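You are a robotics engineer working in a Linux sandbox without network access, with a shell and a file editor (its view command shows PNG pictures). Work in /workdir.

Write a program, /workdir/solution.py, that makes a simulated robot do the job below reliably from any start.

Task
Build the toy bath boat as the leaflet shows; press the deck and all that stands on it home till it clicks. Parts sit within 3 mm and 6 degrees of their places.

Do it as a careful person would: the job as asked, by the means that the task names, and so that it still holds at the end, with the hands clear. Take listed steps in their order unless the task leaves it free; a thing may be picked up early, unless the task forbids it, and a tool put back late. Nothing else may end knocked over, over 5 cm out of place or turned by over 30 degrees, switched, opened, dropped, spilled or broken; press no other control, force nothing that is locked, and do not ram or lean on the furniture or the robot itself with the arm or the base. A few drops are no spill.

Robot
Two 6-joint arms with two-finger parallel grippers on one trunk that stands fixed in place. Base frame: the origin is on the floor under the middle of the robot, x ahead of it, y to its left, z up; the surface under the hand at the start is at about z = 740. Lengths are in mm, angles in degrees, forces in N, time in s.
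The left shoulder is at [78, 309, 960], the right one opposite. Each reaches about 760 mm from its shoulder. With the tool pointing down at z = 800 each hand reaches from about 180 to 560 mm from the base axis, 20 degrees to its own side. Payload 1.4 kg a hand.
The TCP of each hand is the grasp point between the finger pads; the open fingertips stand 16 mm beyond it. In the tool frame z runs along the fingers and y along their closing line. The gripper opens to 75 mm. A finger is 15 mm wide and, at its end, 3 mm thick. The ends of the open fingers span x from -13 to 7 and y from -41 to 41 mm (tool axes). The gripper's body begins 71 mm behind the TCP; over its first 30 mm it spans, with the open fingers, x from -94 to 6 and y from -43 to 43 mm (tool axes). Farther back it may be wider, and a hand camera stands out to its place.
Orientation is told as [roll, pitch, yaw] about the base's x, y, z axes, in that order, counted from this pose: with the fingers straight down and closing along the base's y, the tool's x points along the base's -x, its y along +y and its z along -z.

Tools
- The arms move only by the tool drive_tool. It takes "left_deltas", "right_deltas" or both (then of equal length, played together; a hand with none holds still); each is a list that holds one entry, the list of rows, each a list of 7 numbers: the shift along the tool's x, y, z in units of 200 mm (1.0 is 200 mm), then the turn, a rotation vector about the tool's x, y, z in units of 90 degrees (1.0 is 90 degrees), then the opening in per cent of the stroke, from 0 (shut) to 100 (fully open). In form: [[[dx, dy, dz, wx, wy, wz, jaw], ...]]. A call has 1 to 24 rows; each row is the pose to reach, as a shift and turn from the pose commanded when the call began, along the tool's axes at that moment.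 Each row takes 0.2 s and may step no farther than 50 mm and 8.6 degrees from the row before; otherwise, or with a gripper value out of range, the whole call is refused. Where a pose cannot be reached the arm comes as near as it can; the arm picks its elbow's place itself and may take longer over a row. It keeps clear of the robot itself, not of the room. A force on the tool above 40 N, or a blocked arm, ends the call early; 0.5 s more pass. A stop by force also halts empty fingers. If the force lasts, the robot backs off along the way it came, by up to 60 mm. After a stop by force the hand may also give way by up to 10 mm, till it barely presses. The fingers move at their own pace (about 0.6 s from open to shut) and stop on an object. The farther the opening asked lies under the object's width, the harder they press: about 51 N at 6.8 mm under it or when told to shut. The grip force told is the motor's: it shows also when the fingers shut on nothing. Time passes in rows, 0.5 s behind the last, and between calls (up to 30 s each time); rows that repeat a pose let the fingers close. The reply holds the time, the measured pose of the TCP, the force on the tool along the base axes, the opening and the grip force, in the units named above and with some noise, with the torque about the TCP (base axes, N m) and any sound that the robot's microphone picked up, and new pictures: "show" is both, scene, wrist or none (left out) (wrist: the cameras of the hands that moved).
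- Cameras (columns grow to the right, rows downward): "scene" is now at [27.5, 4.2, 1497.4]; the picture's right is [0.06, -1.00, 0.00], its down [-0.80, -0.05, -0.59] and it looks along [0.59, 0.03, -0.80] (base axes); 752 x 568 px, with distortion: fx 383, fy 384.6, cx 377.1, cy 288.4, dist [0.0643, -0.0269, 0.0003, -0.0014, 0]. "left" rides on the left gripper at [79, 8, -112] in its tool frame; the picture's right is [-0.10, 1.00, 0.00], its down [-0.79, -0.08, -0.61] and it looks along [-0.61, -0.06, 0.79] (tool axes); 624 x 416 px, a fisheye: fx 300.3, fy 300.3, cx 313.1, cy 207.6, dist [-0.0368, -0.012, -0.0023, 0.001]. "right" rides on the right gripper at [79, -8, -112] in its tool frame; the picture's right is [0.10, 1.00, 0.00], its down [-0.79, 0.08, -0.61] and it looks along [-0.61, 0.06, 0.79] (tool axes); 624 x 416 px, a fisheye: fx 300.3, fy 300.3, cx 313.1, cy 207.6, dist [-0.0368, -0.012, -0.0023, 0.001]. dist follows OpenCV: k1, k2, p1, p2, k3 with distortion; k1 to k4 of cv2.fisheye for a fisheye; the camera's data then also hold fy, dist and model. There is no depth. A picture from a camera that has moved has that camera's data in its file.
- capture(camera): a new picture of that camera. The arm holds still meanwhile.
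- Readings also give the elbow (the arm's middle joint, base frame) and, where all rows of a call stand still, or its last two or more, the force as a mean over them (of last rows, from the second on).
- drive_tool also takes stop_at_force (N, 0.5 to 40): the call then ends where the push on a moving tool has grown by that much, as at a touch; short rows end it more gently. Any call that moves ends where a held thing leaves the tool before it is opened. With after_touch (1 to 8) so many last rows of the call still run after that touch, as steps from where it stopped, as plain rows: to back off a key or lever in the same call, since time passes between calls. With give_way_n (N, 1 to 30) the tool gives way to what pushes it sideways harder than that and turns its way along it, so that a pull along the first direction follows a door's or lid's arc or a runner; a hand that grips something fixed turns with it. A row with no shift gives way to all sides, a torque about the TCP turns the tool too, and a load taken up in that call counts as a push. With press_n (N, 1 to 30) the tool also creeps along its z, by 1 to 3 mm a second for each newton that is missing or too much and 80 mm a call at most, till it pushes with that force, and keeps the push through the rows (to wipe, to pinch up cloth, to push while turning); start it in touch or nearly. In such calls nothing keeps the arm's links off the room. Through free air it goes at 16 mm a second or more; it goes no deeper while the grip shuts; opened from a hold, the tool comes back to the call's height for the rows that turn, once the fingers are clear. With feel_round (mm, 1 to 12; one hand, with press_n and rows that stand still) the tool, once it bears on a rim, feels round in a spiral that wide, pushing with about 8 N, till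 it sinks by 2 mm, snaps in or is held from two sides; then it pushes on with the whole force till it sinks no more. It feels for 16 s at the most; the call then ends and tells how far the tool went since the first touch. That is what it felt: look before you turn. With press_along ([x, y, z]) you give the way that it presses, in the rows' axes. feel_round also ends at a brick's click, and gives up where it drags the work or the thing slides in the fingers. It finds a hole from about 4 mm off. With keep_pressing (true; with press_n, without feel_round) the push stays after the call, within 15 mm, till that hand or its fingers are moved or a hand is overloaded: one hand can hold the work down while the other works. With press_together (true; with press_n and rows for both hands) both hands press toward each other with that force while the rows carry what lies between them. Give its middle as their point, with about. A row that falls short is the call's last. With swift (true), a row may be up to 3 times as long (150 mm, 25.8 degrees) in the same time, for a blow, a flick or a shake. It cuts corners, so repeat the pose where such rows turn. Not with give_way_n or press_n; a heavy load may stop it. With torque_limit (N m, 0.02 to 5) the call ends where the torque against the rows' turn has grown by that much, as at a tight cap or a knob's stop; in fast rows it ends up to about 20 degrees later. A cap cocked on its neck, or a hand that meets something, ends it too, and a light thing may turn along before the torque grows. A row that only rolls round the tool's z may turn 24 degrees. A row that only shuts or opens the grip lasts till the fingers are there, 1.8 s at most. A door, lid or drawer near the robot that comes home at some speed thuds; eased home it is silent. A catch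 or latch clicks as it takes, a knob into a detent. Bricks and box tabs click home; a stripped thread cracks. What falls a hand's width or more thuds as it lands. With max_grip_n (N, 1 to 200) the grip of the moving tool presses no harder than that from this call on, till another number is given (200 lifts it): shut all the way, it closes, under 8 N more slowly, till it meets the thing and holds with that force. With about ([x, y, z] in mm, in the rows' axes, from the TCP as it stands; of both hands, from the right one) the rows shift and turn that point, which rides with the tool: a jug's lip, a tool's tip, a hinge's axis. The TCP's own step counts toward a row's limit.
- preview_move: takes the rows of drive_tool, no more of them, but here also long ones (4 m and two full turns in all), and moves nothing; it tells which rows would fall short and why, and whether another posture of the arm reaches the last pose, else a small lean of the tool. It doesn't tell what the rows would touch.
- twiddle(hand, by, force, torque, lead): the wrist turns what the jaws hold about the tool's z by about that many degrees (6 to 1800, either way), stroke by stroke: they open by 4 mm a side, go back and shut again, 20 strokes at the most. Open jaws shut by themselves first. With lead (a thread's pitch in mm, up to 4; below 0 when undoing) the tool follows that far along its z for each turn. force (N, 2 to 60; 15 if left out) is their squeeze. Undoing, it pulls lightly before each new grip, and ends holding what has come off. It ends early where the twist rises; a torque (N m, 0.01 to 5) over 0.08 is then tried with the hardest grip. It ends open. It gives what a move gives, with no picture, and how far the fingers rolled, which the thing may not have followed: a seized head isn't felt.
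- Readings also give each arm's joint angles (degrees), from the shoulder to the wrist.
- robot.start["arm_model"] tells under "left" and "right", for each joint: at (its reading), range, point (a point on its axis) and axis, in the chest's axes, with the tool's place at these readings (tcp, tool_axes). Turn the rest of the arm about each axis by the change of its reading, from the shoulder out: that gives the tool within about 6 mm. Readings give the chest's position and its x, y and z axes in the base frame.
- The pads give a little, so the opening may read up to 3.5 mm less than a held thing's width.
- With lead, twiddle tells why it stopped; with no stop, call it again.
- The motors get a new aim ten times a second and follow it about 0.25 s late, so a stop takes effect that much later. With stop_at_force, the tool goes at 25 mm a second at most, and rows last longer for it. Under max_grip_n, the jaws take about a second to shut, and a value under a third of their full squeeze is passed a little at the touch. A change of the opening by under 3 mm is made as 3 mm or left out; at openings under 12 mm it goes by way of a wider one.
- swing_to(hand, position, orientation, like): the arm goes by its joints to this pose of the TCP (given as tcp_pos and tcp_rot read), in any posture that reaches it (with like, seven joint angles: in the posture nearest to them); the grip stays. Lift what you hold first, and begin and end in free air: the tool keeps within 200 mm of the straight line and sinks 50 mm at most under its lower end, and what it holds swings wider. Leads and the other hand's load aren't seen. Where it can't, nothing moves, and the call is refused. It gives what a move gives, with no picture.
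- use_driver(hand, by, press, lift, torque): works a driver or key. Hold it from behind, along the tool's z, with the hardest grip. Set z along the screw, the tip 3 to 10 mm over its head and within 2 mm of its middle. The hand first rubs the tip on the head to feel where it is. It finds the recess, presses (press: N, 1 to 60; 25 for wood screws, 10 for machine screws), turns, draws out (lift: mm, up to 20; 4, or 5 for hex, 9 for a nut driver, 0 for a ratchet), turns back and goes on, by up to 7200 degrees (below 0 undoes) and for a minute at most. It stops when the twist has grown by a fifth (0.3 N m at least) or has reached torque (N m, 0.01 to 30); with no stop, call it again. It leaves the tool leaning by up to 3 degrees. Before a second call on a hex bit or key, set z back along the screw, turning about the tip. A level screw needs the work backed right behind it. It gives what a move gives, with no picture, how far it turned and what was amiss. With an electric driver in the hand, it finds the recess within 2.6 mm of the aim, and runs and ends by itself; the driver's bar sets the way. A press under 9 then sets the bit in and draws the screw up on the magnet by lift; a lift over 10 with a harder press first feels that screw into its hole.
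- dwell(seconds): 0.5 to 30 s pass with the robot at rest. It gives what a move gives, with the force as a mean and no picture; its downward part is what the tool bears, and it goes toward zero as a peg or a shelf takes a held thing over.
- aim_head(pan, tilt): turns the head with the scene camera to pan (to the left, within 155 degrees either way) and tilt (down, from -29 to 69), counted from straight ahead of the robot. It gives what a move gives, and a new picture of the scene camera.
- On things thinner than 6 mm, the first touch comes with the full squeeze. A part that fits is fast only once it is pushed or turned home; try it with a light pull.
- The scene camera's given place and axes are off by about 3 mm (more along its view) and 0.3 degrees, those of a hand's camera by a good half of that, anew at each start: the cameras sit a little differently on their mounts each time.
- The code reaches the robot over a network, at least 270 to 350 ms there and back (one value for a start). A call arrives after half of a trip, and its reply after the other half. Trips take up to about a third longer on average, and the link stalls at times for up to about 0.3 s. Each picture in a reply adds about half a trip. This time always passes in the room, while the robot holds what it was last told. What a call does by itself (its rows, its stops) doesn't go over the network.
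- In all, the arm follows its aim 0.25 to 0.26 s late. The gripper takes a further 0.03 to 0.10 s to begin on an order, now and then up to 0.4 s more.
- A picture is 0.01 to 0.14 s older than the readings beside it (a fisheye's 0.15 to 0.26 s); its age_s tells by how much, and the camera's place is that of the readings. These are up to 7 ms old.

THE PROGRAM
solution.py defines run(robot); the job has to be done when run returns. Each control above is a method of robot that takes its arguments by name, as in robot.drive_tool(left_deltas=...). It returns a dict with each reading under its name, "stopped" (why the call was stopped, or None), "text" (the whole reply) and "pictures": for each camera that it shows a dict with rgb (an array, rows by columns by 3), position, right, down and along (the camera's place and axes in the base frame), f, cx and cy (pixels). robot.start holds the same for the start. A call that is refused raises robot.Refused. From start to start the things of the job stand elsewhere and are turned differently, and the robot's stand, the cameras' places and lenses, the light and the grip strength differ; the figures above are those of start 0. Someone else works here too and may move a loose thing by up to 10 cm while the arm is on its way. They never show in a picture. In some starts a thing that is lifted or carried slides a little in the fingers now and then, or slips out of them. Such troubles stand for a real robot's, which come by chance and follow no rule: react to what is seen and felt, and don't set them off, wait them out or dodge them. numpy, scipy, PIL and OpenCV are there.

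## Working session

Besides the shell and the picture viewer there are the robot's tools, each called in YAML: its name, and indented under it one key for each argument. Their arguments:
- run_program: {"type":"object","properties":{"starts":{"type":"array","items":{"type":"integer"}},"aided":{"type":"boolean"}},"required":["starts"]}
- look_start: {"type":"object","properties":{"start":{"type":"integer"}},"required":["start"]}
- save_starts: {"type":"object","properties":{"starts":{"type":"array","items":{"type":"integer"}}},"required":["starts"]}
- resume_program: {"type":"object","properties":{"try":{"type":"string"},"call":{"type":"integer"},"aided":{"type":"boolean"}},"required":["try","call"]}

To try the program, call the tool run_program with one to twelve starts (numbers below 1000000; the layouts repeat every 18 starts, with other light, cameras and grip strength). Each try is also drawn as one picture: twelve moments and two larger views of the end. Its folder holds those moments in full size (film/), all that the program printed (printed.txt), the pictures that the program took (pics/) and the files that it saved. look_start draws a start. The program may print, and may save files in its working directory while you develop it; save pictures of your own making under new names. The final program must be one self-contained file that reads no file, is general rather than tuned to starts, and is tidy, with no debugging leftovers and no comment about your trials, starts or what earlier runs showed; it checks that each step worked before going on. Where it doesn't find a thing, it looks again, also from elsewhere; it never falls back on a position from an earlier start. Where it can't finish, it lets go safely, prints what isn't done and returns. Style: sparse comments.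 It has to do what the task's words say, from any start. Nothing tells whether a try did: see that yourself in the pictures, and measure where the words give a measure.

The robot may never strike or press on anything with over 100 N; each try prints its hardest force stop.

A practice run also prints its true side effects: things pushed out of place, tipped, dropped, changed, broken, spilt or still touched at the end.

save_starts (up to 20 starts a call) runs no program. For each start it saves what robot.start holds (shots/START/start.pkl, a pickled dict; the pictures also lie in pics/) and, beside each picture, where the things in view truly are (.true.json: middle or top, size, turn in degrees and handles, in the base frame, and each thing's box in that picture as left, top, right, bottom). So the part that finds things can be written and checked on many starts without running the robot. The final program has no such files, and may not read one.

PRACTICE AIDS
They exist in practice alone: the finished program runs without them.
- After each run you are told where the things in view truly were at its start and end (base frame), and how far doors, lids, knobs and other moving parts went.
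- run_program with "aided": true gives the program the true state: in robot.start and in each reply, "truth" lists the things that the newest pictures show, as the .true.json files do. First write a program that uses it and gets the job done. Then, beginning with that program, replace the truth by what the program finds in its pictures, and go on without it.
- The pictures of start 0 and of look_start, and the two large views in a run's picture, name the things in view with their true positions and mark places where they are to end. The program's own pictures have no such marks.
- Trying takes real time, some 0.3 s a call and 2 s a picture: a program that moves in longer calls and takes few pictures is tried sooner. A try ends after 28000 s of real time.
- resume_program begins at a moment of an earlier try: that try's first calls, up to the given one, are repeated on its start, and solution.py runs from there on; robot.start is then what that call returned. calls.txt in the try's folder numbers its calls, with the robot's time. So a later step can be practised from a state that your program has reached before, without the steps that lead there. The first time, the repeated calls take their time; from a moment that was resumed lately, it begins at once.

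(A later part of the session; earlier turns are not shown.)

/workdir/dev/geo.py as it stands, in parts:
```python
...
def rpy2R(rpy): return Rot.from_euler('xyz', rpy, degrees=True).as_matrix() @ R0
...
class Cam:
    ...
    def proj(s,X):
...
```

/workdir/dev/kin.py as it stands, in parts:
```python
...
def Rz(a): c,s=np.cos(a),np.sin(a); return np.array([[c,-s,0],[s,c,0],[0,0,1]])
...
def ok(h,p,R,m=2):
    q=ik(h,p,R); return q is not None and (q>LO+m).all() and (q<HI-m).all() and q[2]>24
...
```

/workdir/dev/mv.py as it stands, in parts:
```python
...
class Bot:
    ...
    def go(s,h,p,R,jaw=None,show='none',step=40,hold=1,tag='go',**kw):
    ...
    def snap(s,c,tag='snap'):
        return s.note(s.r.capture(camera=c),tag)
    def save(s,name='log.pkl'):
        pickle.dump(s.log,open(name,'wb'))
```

```bash
cd /workdir; cat > dev/mont.py <<'EOF'
import sys,glob
from PIL import Image, ImageDraw
def mont(fs,out='/tmp/a.png',cols=3,scale=1,rot=True,crop=None):
    ims=[]
    for f in fs:
        im=Image.open(f).convert('RGB')
        if crop: im=im.crop(crop)
        if rot and 'scene' not in f: im=im.rotate(180)
        im=im.resize((int(im.width*scale),int(im.height*scale)),Image.LANCZOS)
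        ImageDraw.Draw(im).text((2,2),f.split('/')[-1],fill=(255,255,0)); ims.append(im)
    w=max(i.width for i in ims); h=max(i.height for i in ims)
    M=Image.new('RGB',(w*min(cols,len(ims)),h*((len(ims)+cols-1)//cols)))
    for i,im in enumerate(ims): M.paste(im,(w*(i%cols),h*(i//cols)))
    M.save(out)
if __name__=='__main__':
    mont(sys.argv[3:],cols=int(sys.argv[1]),scale=float(sys.argv[2]))
EOF
ls runs/003_start6/pics/*.png; python3 -c "
import sys; sys.path.insert(0,'dev')
from mont import *
mont([f for f in sorted(glob.glob('runs/003_start6/pics/*.png')) if '000' not in f.split('/')[-1]],cols=2,scale=2.2,crop=(100,0,524,330))"
```

```text
runs/003_start6/pics/000_left.png
runs/003_start6/pics/000_right.png
runs/003_start6/pics/000_scene.png
runs/003_start6/pics/003_left.png
runs/003_start6/pics/005_left.png
runs/003_start6/pics/010_right.png
runs/003_start6/pics/012_right.png
```

View /tmp/a.png

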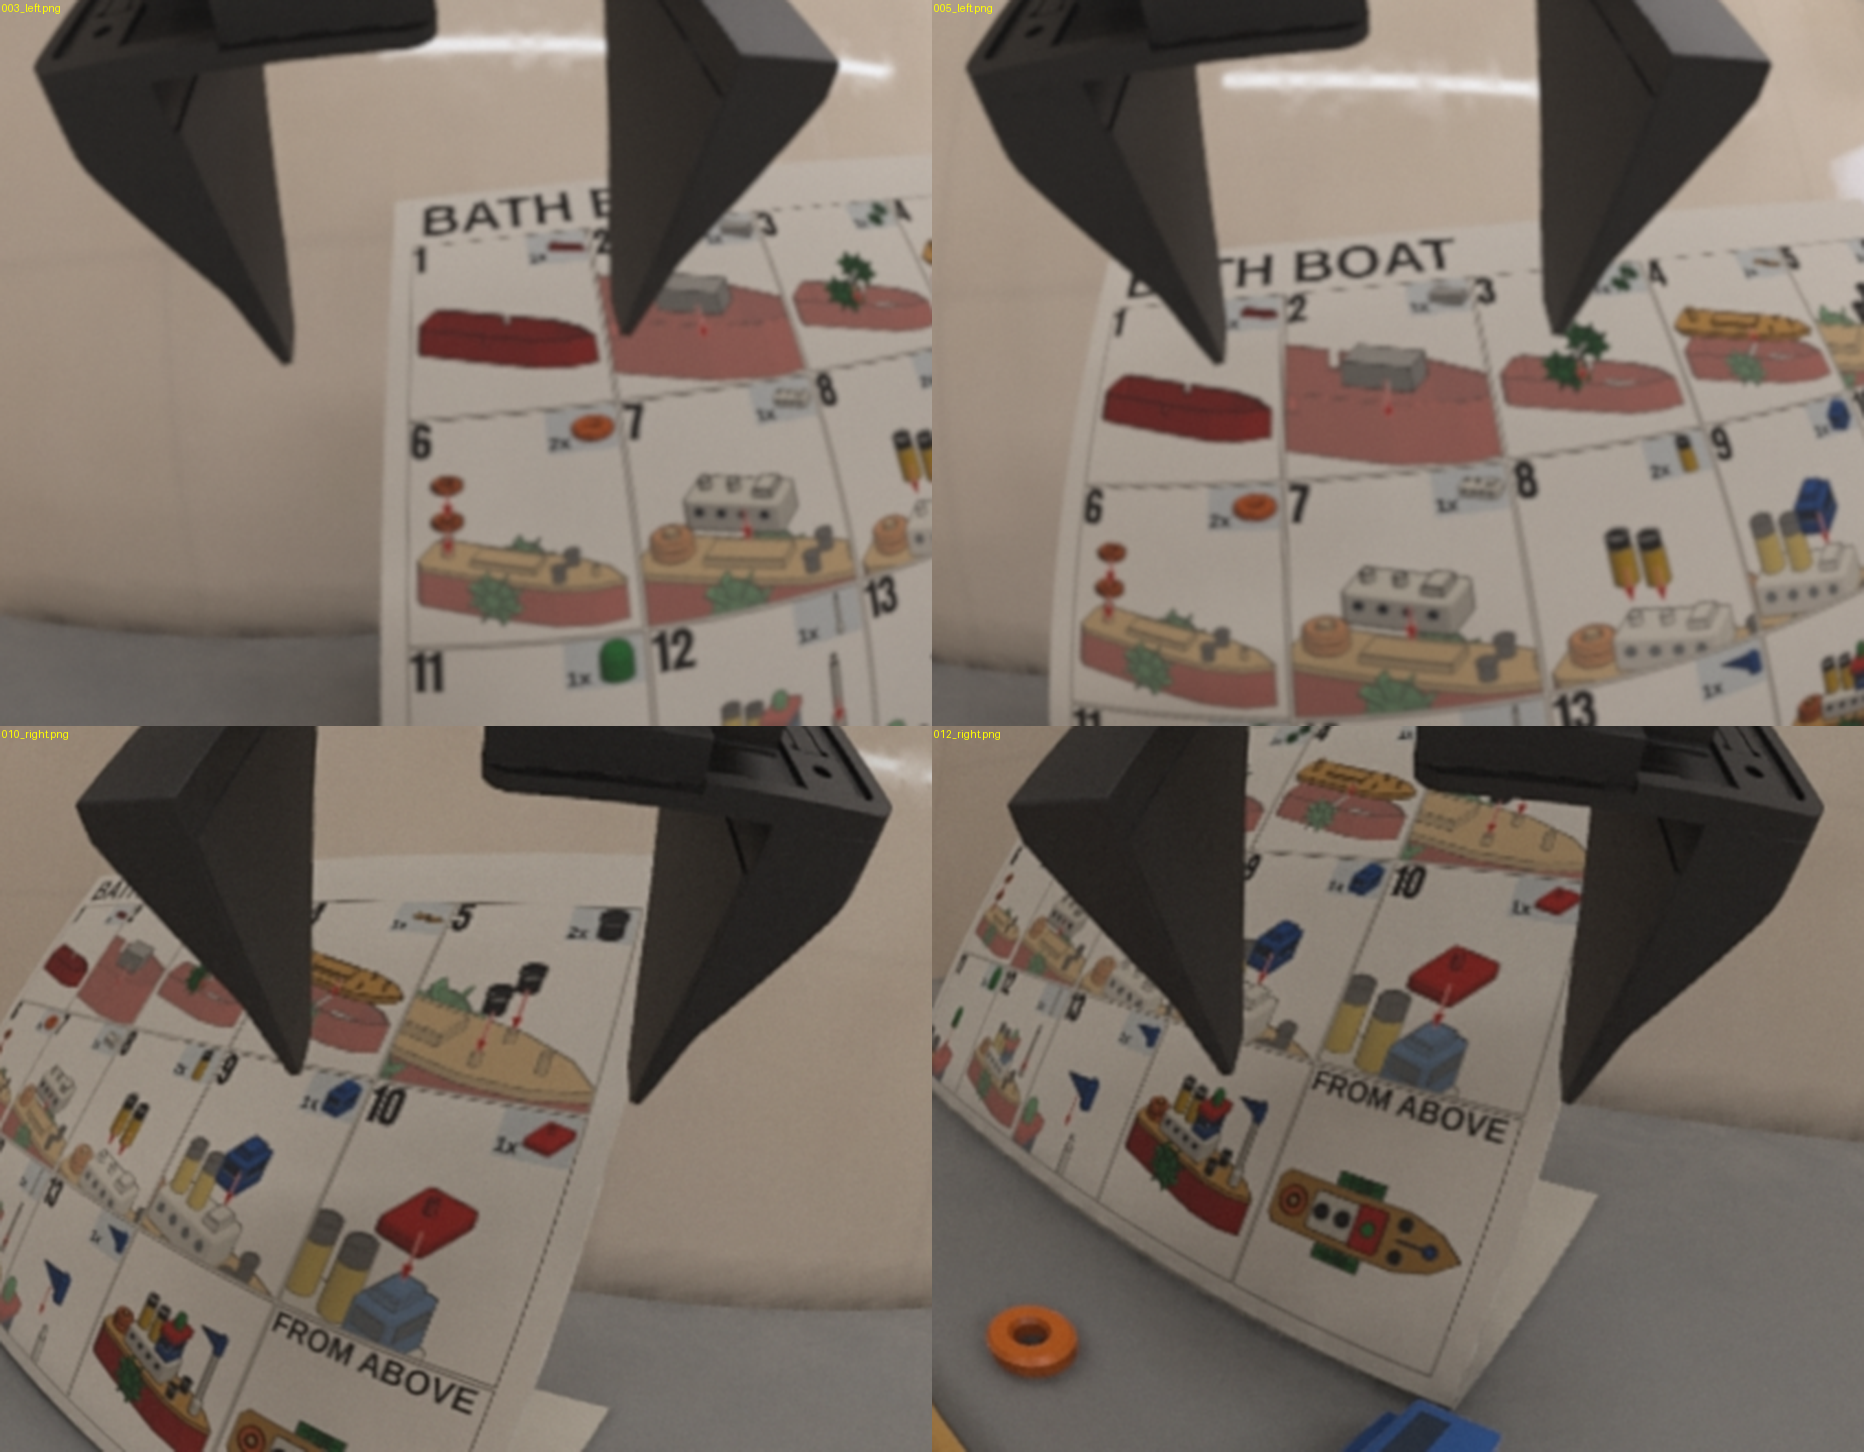

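```bash
cd /workdir
cat > solution.py <<'EOF'
import sys,os; sys.path.insert(0,'/workdir/dev')
from mv import *
def run(robot):
    b=Bot(robot)
    home={'left':[250,450,1000],'right':[250,-450,1000]}
    for h in home: b.go(h,home[h],rpy2R([0,0,0]))
    T=b.snap('scene')['truth']
    done=set()
    for h in ('left','right'):
        s=1 if h=='left' else -1
        for t in sorted(T,key=lambda t:t['centre'][1]):
            c=np.array(t['centre'])
            if c[1]*s<0 or (t['name'] in done and t['tilt']==0): continue
            done.add(t['name'])
            az=np.degrees(np.arctan2(c[1]-300*s,c[0]-60))
            for dy,pit in ((-90,0),(0,0),(90,0),(45,-30),(0,-35),(-45,-30)):
                R=Rz(np.radians(az+dy))@rpy2R([0,pit,0])
                top=max(t['foot_top_z'][1],790)
                p=c-R@np.array([30,0,0]); p=p-R[:,2]*max(25,(top+22-p[2])/-R[2,2])
                if 'mast' not in t['name'] and any('mast' in u['name'] and np.hypot(*(np.array(u['centre'])-p)[:2])<130 for u in T): p=p-R[:,2]*40
                if not ok(h,p,R) or not ok(h,p+[0,0,70],R): continue
                b.go(h,b.cmd[h][0]*[1,1,0]+[0,0,max(890,b.cmd[h][0][2])],b.cmd[h][1]) if b.cmd[h][0][2]<880 else None
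                b.go(h,p+[0,0,70],R,hold=0)
                b.go(h,p,R,hold=2,show='wrist',tag=t['name'])
        b.go(h,b.cmd[h][0]+[0,0,70],b.cmd[h][1])
        b.go(h,home[h],rpy2R([0,0,0]))
    b.save()
EOF
```

```text
(no output)
```

run_program:
  starts: [10,16]
  aided: true

```text
start 10: the program ran to its end; ended at 417 s after 211 calls; force stops 0; side effects: none; picture: runs/004_start10/film.png
truly, at the start (base frame, mm): red boat hull middle [299.0, -169.0, 760.0], turned 133.0 degrees; steel ballast block middle [289.0, 103.0, 749.0], turned 87.0 degrees; green paddle axle middle [627.0, 194.0, 765.0], turned 102.0 degrees; orange life ring middle [448.0, 169.0, 744.0], turned 176.0 degrees; orange life ring middle [481.0, 75.0, 744.0], turned 150.0 degrees; beige boat deck middle [560.0, -74.0, 757.0], turned -31.0 degrees; black bollard middle [564.0, 65.0, 748.0], turned 135.0 degrees; black bollard middle [328.0, 174.0, 748.0], turned -80.0 degrees; white cabin middle [264.0, -480.0, 758.0], turned 162.0 degrees; blue wheelhouse middle [515.0, -219.0, 753.0], turned -176.0 degrees; red roof middle [335.0, -405.0, 749.0], turned 124.0 degrees; green beacon middle [368.0, -292.0, 749.0], turned -82.0 degrees; white mast middle [417.0, -367.0, 795.0], turned -58.0 degrees; blue pennant middle [555.0, -298.0, 744.0], turned -7.0 degrees; yellow smokestack middle [494.0, -279.0, 749.0], turned -94.0 degrees; yellow smokestack middle [443.0, -239.0, 749.0], turned 54.0 degrees
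truly, at the end (base frame, mm): red boat hull middle [299.0, -169.0, 760.0], turned 133.0 degrees; steel ballast block middle [289.0, 103.0, 749.0], turned 87.0 degrees; green paddle axle middle [627.0, 194.0, 765.0], turned 102.0 degrees; orange life ring middle [448.0, 169.0, 744.0], turned 176.0 degrees; orange life ring middle [481.0, 75.0, 744.0], turned 150.0 degrees; beige boat deck middle [560.0, -74.0, 757.0], turned -31.0 degrees; black bollard middle [564.0, 65.0, 748.0], turned 135.0 degrees; black bollard middle [328.0, 174.0, 748.0], turned -80.0 degrees; white cabin middle [264.0, -480.0, 758.0], turned 162.0 degrees; blue wheelhouse middle [515.0, -219.0, 753.0], turned -176.0 degrees; red roof middle [335.0, -405.0, 749.0], turned 124.0 degrees; green beacon middle [368.0, -292.0, 749.0], turned -82.0 degrees; white mast middle [417.0, -367.0, 795.0], turned -58.0 degrees; blue pennant middle [555.0, -298.0, 744.0], turned -7.0 degrees; yellow smokestack middle [494.0, -279.0, 749.0], turned -94.0 degrees; yellow smokestack middle [443.0, -239.0, 749.0], turned 54.0 degrees
stopped None ['left hand out of reach, approached as far as the arm can: row 6 (row 6: joint 4 at its end (1 is at the shoulder); short by 3.0 mm and 8.0 degrees)']
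stopped None ["right hand out of reach, approached as far as the arm can: row 2 (row 2: the arm would meet the robot's body; short by 12.0 mm and 0.0 degrees)"]
stopped None ['right hand out of reach, approached as far as the arm can: row 2 (row 2: joint 4 at its end (1 is at the shoulder); short by 3.0 mm and 7.0 degrees)']
stopped None ['right hand out of reach, approached as far as the arm can: row 2 (row 2: joint 4 at its end (1 is at the shoulder); short by 2.0 mm and 4.0 degrees)']
stopped None ['right hand out of reach, approached as far as the arm can: row 10 (row 10: joint 4 at its end (1 is at the shoulder); short by 3.0 mm and 8.0 degrees)']

start 16: the program ran to its end; ended at 364 s after 190 calls; force stops 0; side effects: none; picture: runs/004_start16/film.png
truly, at the start (base frame, mm): red boat hull middle [325.0, -160.0, 760.0], turned -173.0 degrees; steel ballast block middle [575.0, 248.0, 749.0], turned 6.0 degrees; green paddle axle middle [404.0, 377.0, 765.0], turned 19.0 degrees; orange life ring middle [290.0, 177.0, 744.0], turned -161.0 degrees; orange life ring middle [405.0, 257.0, 744.0], turned 144.0 degrees; beige boat deck middle [483.0, 34.0, 757.0], turned -157.0 degrees; black bollard middle [303.0, 282.0, 748.0], turned 63.0 degrees; black bollard middle [346.0, 186.0, 748.0], turned 95.0 degrees; white cabin middle [303.0, 42.0, 758.0], turned -108.0 degrees; blue wheelhouse middle [631.0, -240.0, 753.0], turned -80.0 degrees; red roof middle [608.0, -103.0, 749.0], turned -98.0 degrees; green beacon middle [500.0, -91.0, 749.0], turned 76.0 degrees; white mast middle [550.0, -190.0, 795.0], turned -90.0 degrees; blue pennant middle [440.0, -296.0, 744.0], turned 56.0 degrees; yellow smokestack middle [211.0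, -264.0, 749.0], turned -40.0 degrees; yellow smokestack middle [297.0, -69.0, 749.0], turned -136.0 degrees
truly, at the end (base frame, mm): red boat hull middle [325.0, -160.0, 760.0], turned -173.0 degrees; steel ballast block middle [575.0, 248.0, 749.0], turned 6.0 degrees; green paddle axle middle [404.0, 377.0, 765.0], turned 19.0 degrees; orange life ring middle [290.0, 177.0, 744.0], turned -161.0 degrees; orange life ring middle [405.0, 257.0, 744.0], turned 144.0 degrees; beige boat deck middle [478.0, -52.0, 757.0], turned -155.0 degrees; black bollard middle [303.0, 282.0, 748.0], turned 63.0 degrees; black bollard middle [346.0, 186.0, 748.0], turned 95.0 degrees; white cabin middle [303.0, 42.0, 758.0], turned -108.0 degrees; blue wheelhouse middle [631.0, -240.0, 753.0], turned -80.0 degrees; red roof middle [608.0, -103.0, 749.0], turned -98.0 degrees; green beacon middle [500.0, -91.0, 749.0], turned 76.0 degrees; white mast middle [550.0, -190.0, 795.0], turned -90.0 degrees; blue pennant middle [440.0, -296.0, 744.0], turned 56.0 degrees; yellow smokestack middle [211.0, -264.0, 749.0], turned -40.0 degrees; yellow smokestack middle [297.0, -69.0, 749.0], turned -136.0 degrees
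stopped None ["left hand out of reach, approached as far as the arm can: row 2 (row 2: the arm would meet the robot's body; short by 11.0 mm and 0.0 degrees)"]
stopped None ["right hand out of reach, approached as far as the arm can: row 2 (row 2: the arm would meet the robot's body; short by 15.0 mm and 0.0 degrees)"]
stopped None ["right hand out of reach, approached as far as the arm can: row 1 (row 1: the arm would meet the robot's body; short by 31.0 mm and 0.0 degrees)"]
stopped None ["right hand out of reach, approached as far as the arm can: row 1 (row 1: the arm would meet the robot's body; short by 6.0 mm and 0.0 degrees)"]
stopped None ["right hand out of reach, approached as far as the arm can: row 4 (row 4: the arm would meet the robot's body; short by 1.0 mm and 10.0 degrees)"]
stopped None ["right hand out of reach, approached as far as the arm can: row 1 (row 1: the arm would meet the robot's body; short by 9.0 mm and 8.0 degrees)"]
```

```bash
cd /workdir; cat > dev/views.py <<'EOF'
from kin import *
from PIL import Image, ImageDraw
def shots(run):
    out=[]
    for i,(tag,r,cmd) in enumerate(pickle.load(open(f'/workdir/runs/{run}/log.pkl','rb'))):
        for c,p in r.get('pictures',{}).items():
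            out.append(dict(i=i,tag=tag,cam=c,pic=p,r=r,run=run))
    return out
def sheet(items,cols,out='/tmp/a.png'):
    w=max(i.shape[1] for i,_ in items); h=max(i.shape[0] for i,_ in items)
    M=Image.new('RGB',(w*min(cols,len(items)),h*((len(items)+cols-1)//cols)))
    for k,(im,t) in enumerate(items):
        im=Image.fromarray(np.ascontiguousarray(im)); ImageDraw.Draw(im).text((2,2),t,fill=(255,255,0)); M.paste(im,(w*(k%cols),h*(k//cols)))
    M.save(out)
def crop(rgb,uv,half,sc):
    hx,hy=(half,half) if np.isscalar(half) else half
    A=np.array([[-1/sc,0,uv[0]+hx],[0,-1/sc,uv[1]+hy]])
    return cv2.warpAffine(rgb,A,(int(2*hx*sc),int(2*hy*sc)),flags=cv2.INTER_CUBIC|cv2.WARP_INVERSE_MAP)
EOF
cd dev; python3 -c "
from views import *
S=shots('004_start10')+shots('004_start16')
from collections import Counter
print(Counter(s['tag'] for s in S))
it=[]
for n in ('red boat hull','beige boat deck'):
  L=[(k,s) for k,s in enumerate(S) if s['tag']==n]
  it+=[(crop(s['pic']['rgb'],(312,130),(230,130),1.35),str(k)) for k,s in L[:6]]
sheet(it,3)
"
```

```text
Counter({'yellow smokestack': 22, 'white cabin': 12, 'red boat hull': 12, 'orange life ring': 11, 'blue pennant': 11, 'green beacon': 10, 'black bollard': 9, 'steel ballast block': 9, 'white mast': 9, 'green paddle axle': 7, 'red roof': 7, 'start': 6, 'blue wheelhouse': 6, 'beige boat deck': 6, 'snap': 2})
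```

View /tmp/a.png

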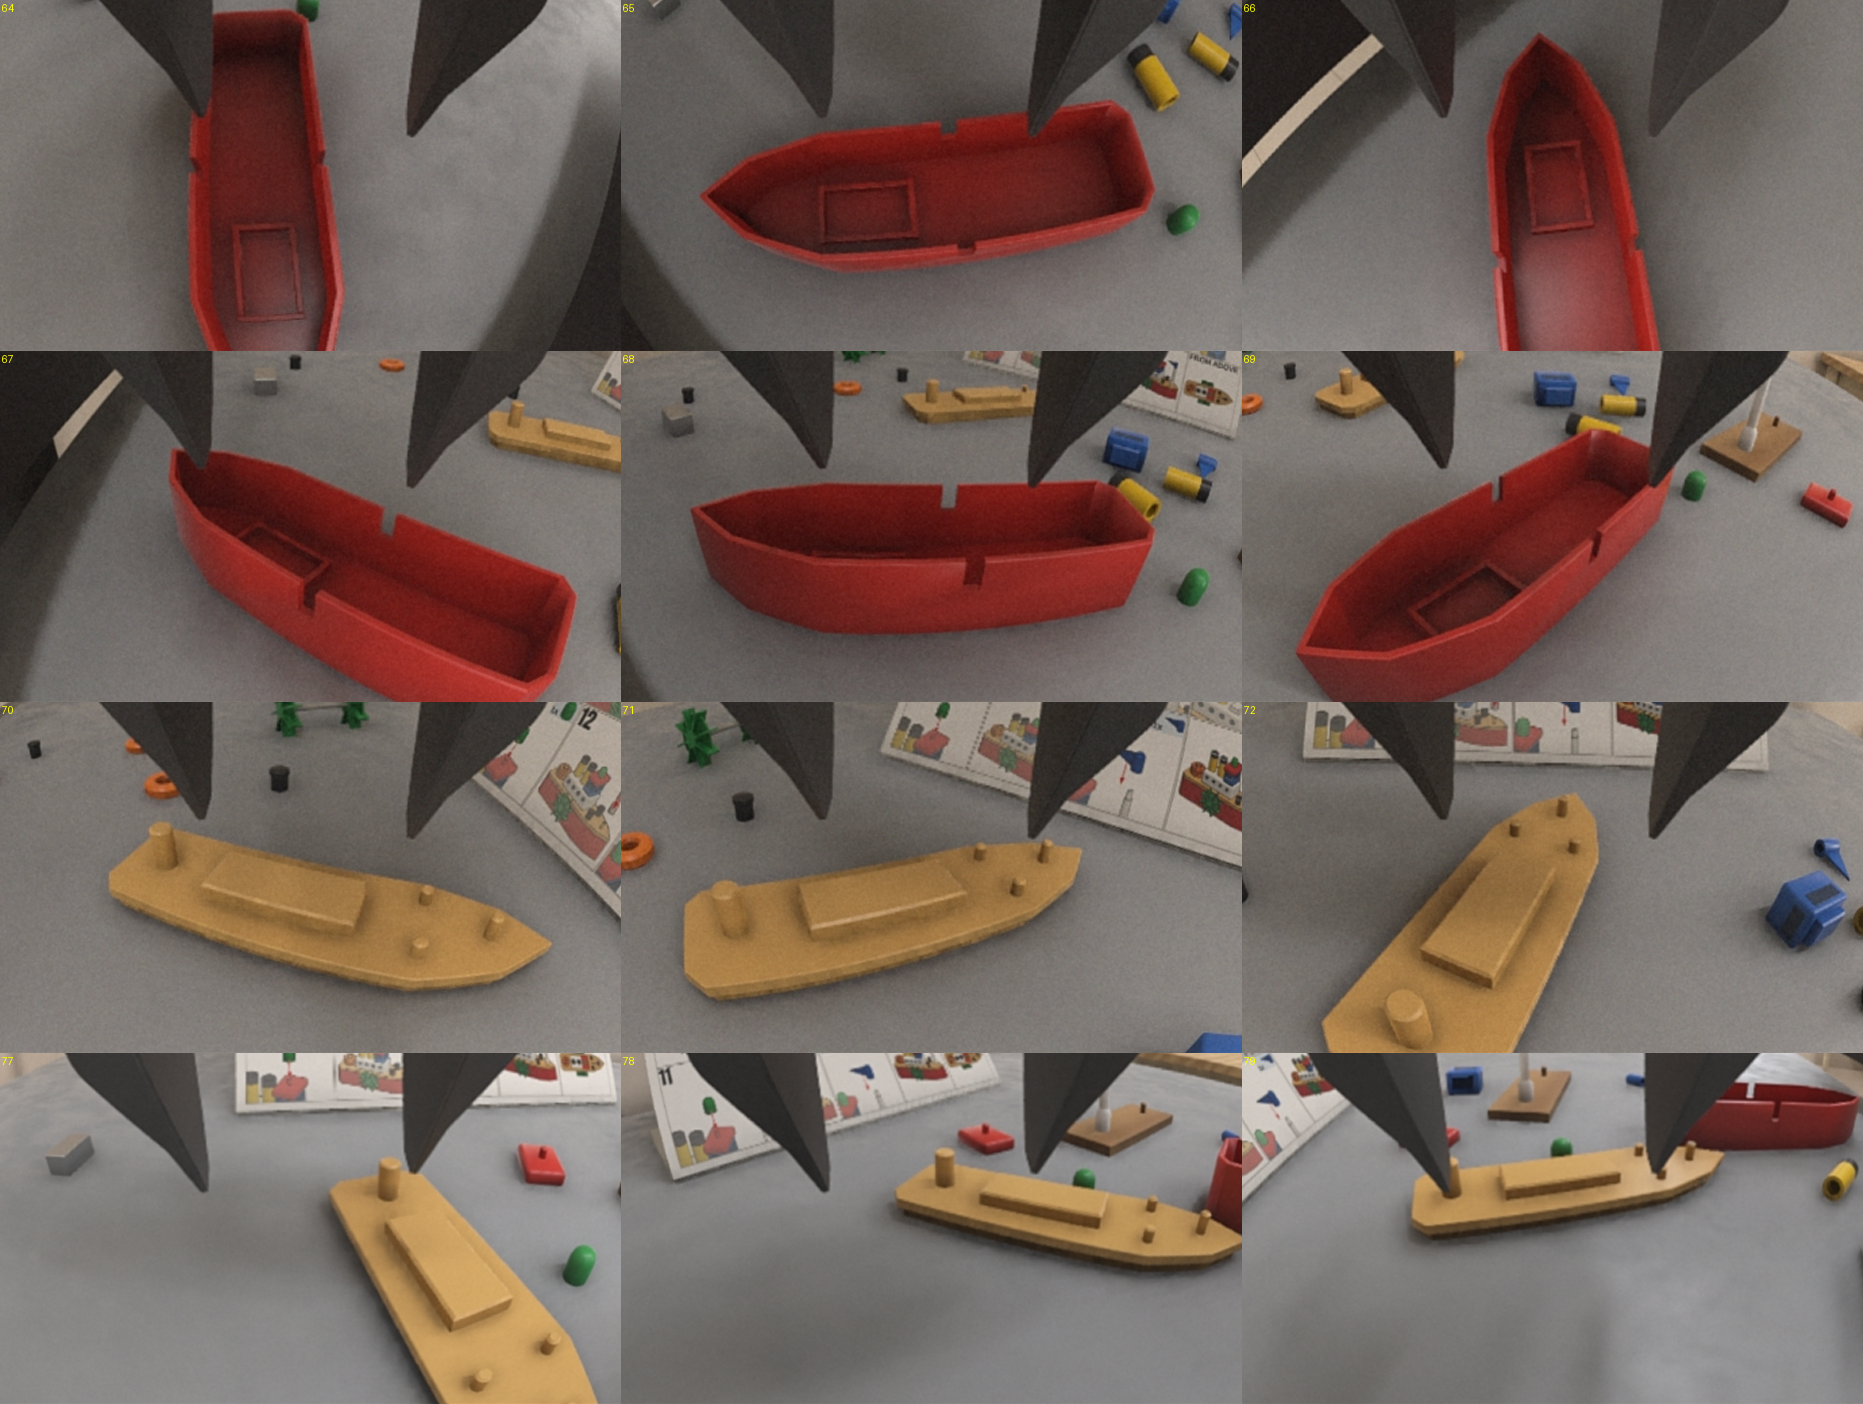

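```bash
cd /workdir/dev; cat >> views.py <<'EOF'
def find(s,name,col=None):
    c=Cam(s['pic']); best=None
    for t in s['r'].get('truth',[]):
        if t['name']==name:
            uv=c.proj(t['centre']); d=np.linalg.norm(uv-[312,120])
            if best is None or d<best[0]: best=(d,uv,t)
    return best
EOF
python3 -c "
from views import *
S=shots('004_start10')+shots('004_start16')
it=[]
for n,half,idx in (('white cabin',95,(0,1,3,4,7,9)),('green paddle axle',110,range(6)),('blue wheelhouse',55,range(6)),('red roof',55,(0,1,2,3,4,6))):
  L=[(k,s) for k,s in enumerate(S) if s['tag']==n]
  for j in idx:
    k,s=L[j]; f=find(s,n)
    it.append((crop(s['pic']['rgb'],f[1] if f else (312,120),half,155/half),str(k)))
sheet(it,6)
it=[]
for n,half,idx in (('blue pennant',45,(0,1,2,3,4,5,7,9)),('yellow smokestack',50,(0,1,2,3,4,5,10,11)),('white mast',110,(0,1,3,4)),('black bollard',30,(0,1,3,4)),('green beacon',30,(0,4)),('orange life ring',42,(0,1,4)),('steel ballast block',50,(0,1,4))):
  L=[(k,s) for k,s in enumerate(S) if s['tag']==n]
  for j in idx:
    k,s=L[j]; f=find(s,n)
    it.append((crop(s['pic']['rgb'],f[1] if f else (312,120),half,120/half),str(k)))
sheet(it,8,'/tmp/b.png')
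"
```

```text
(no output)
```

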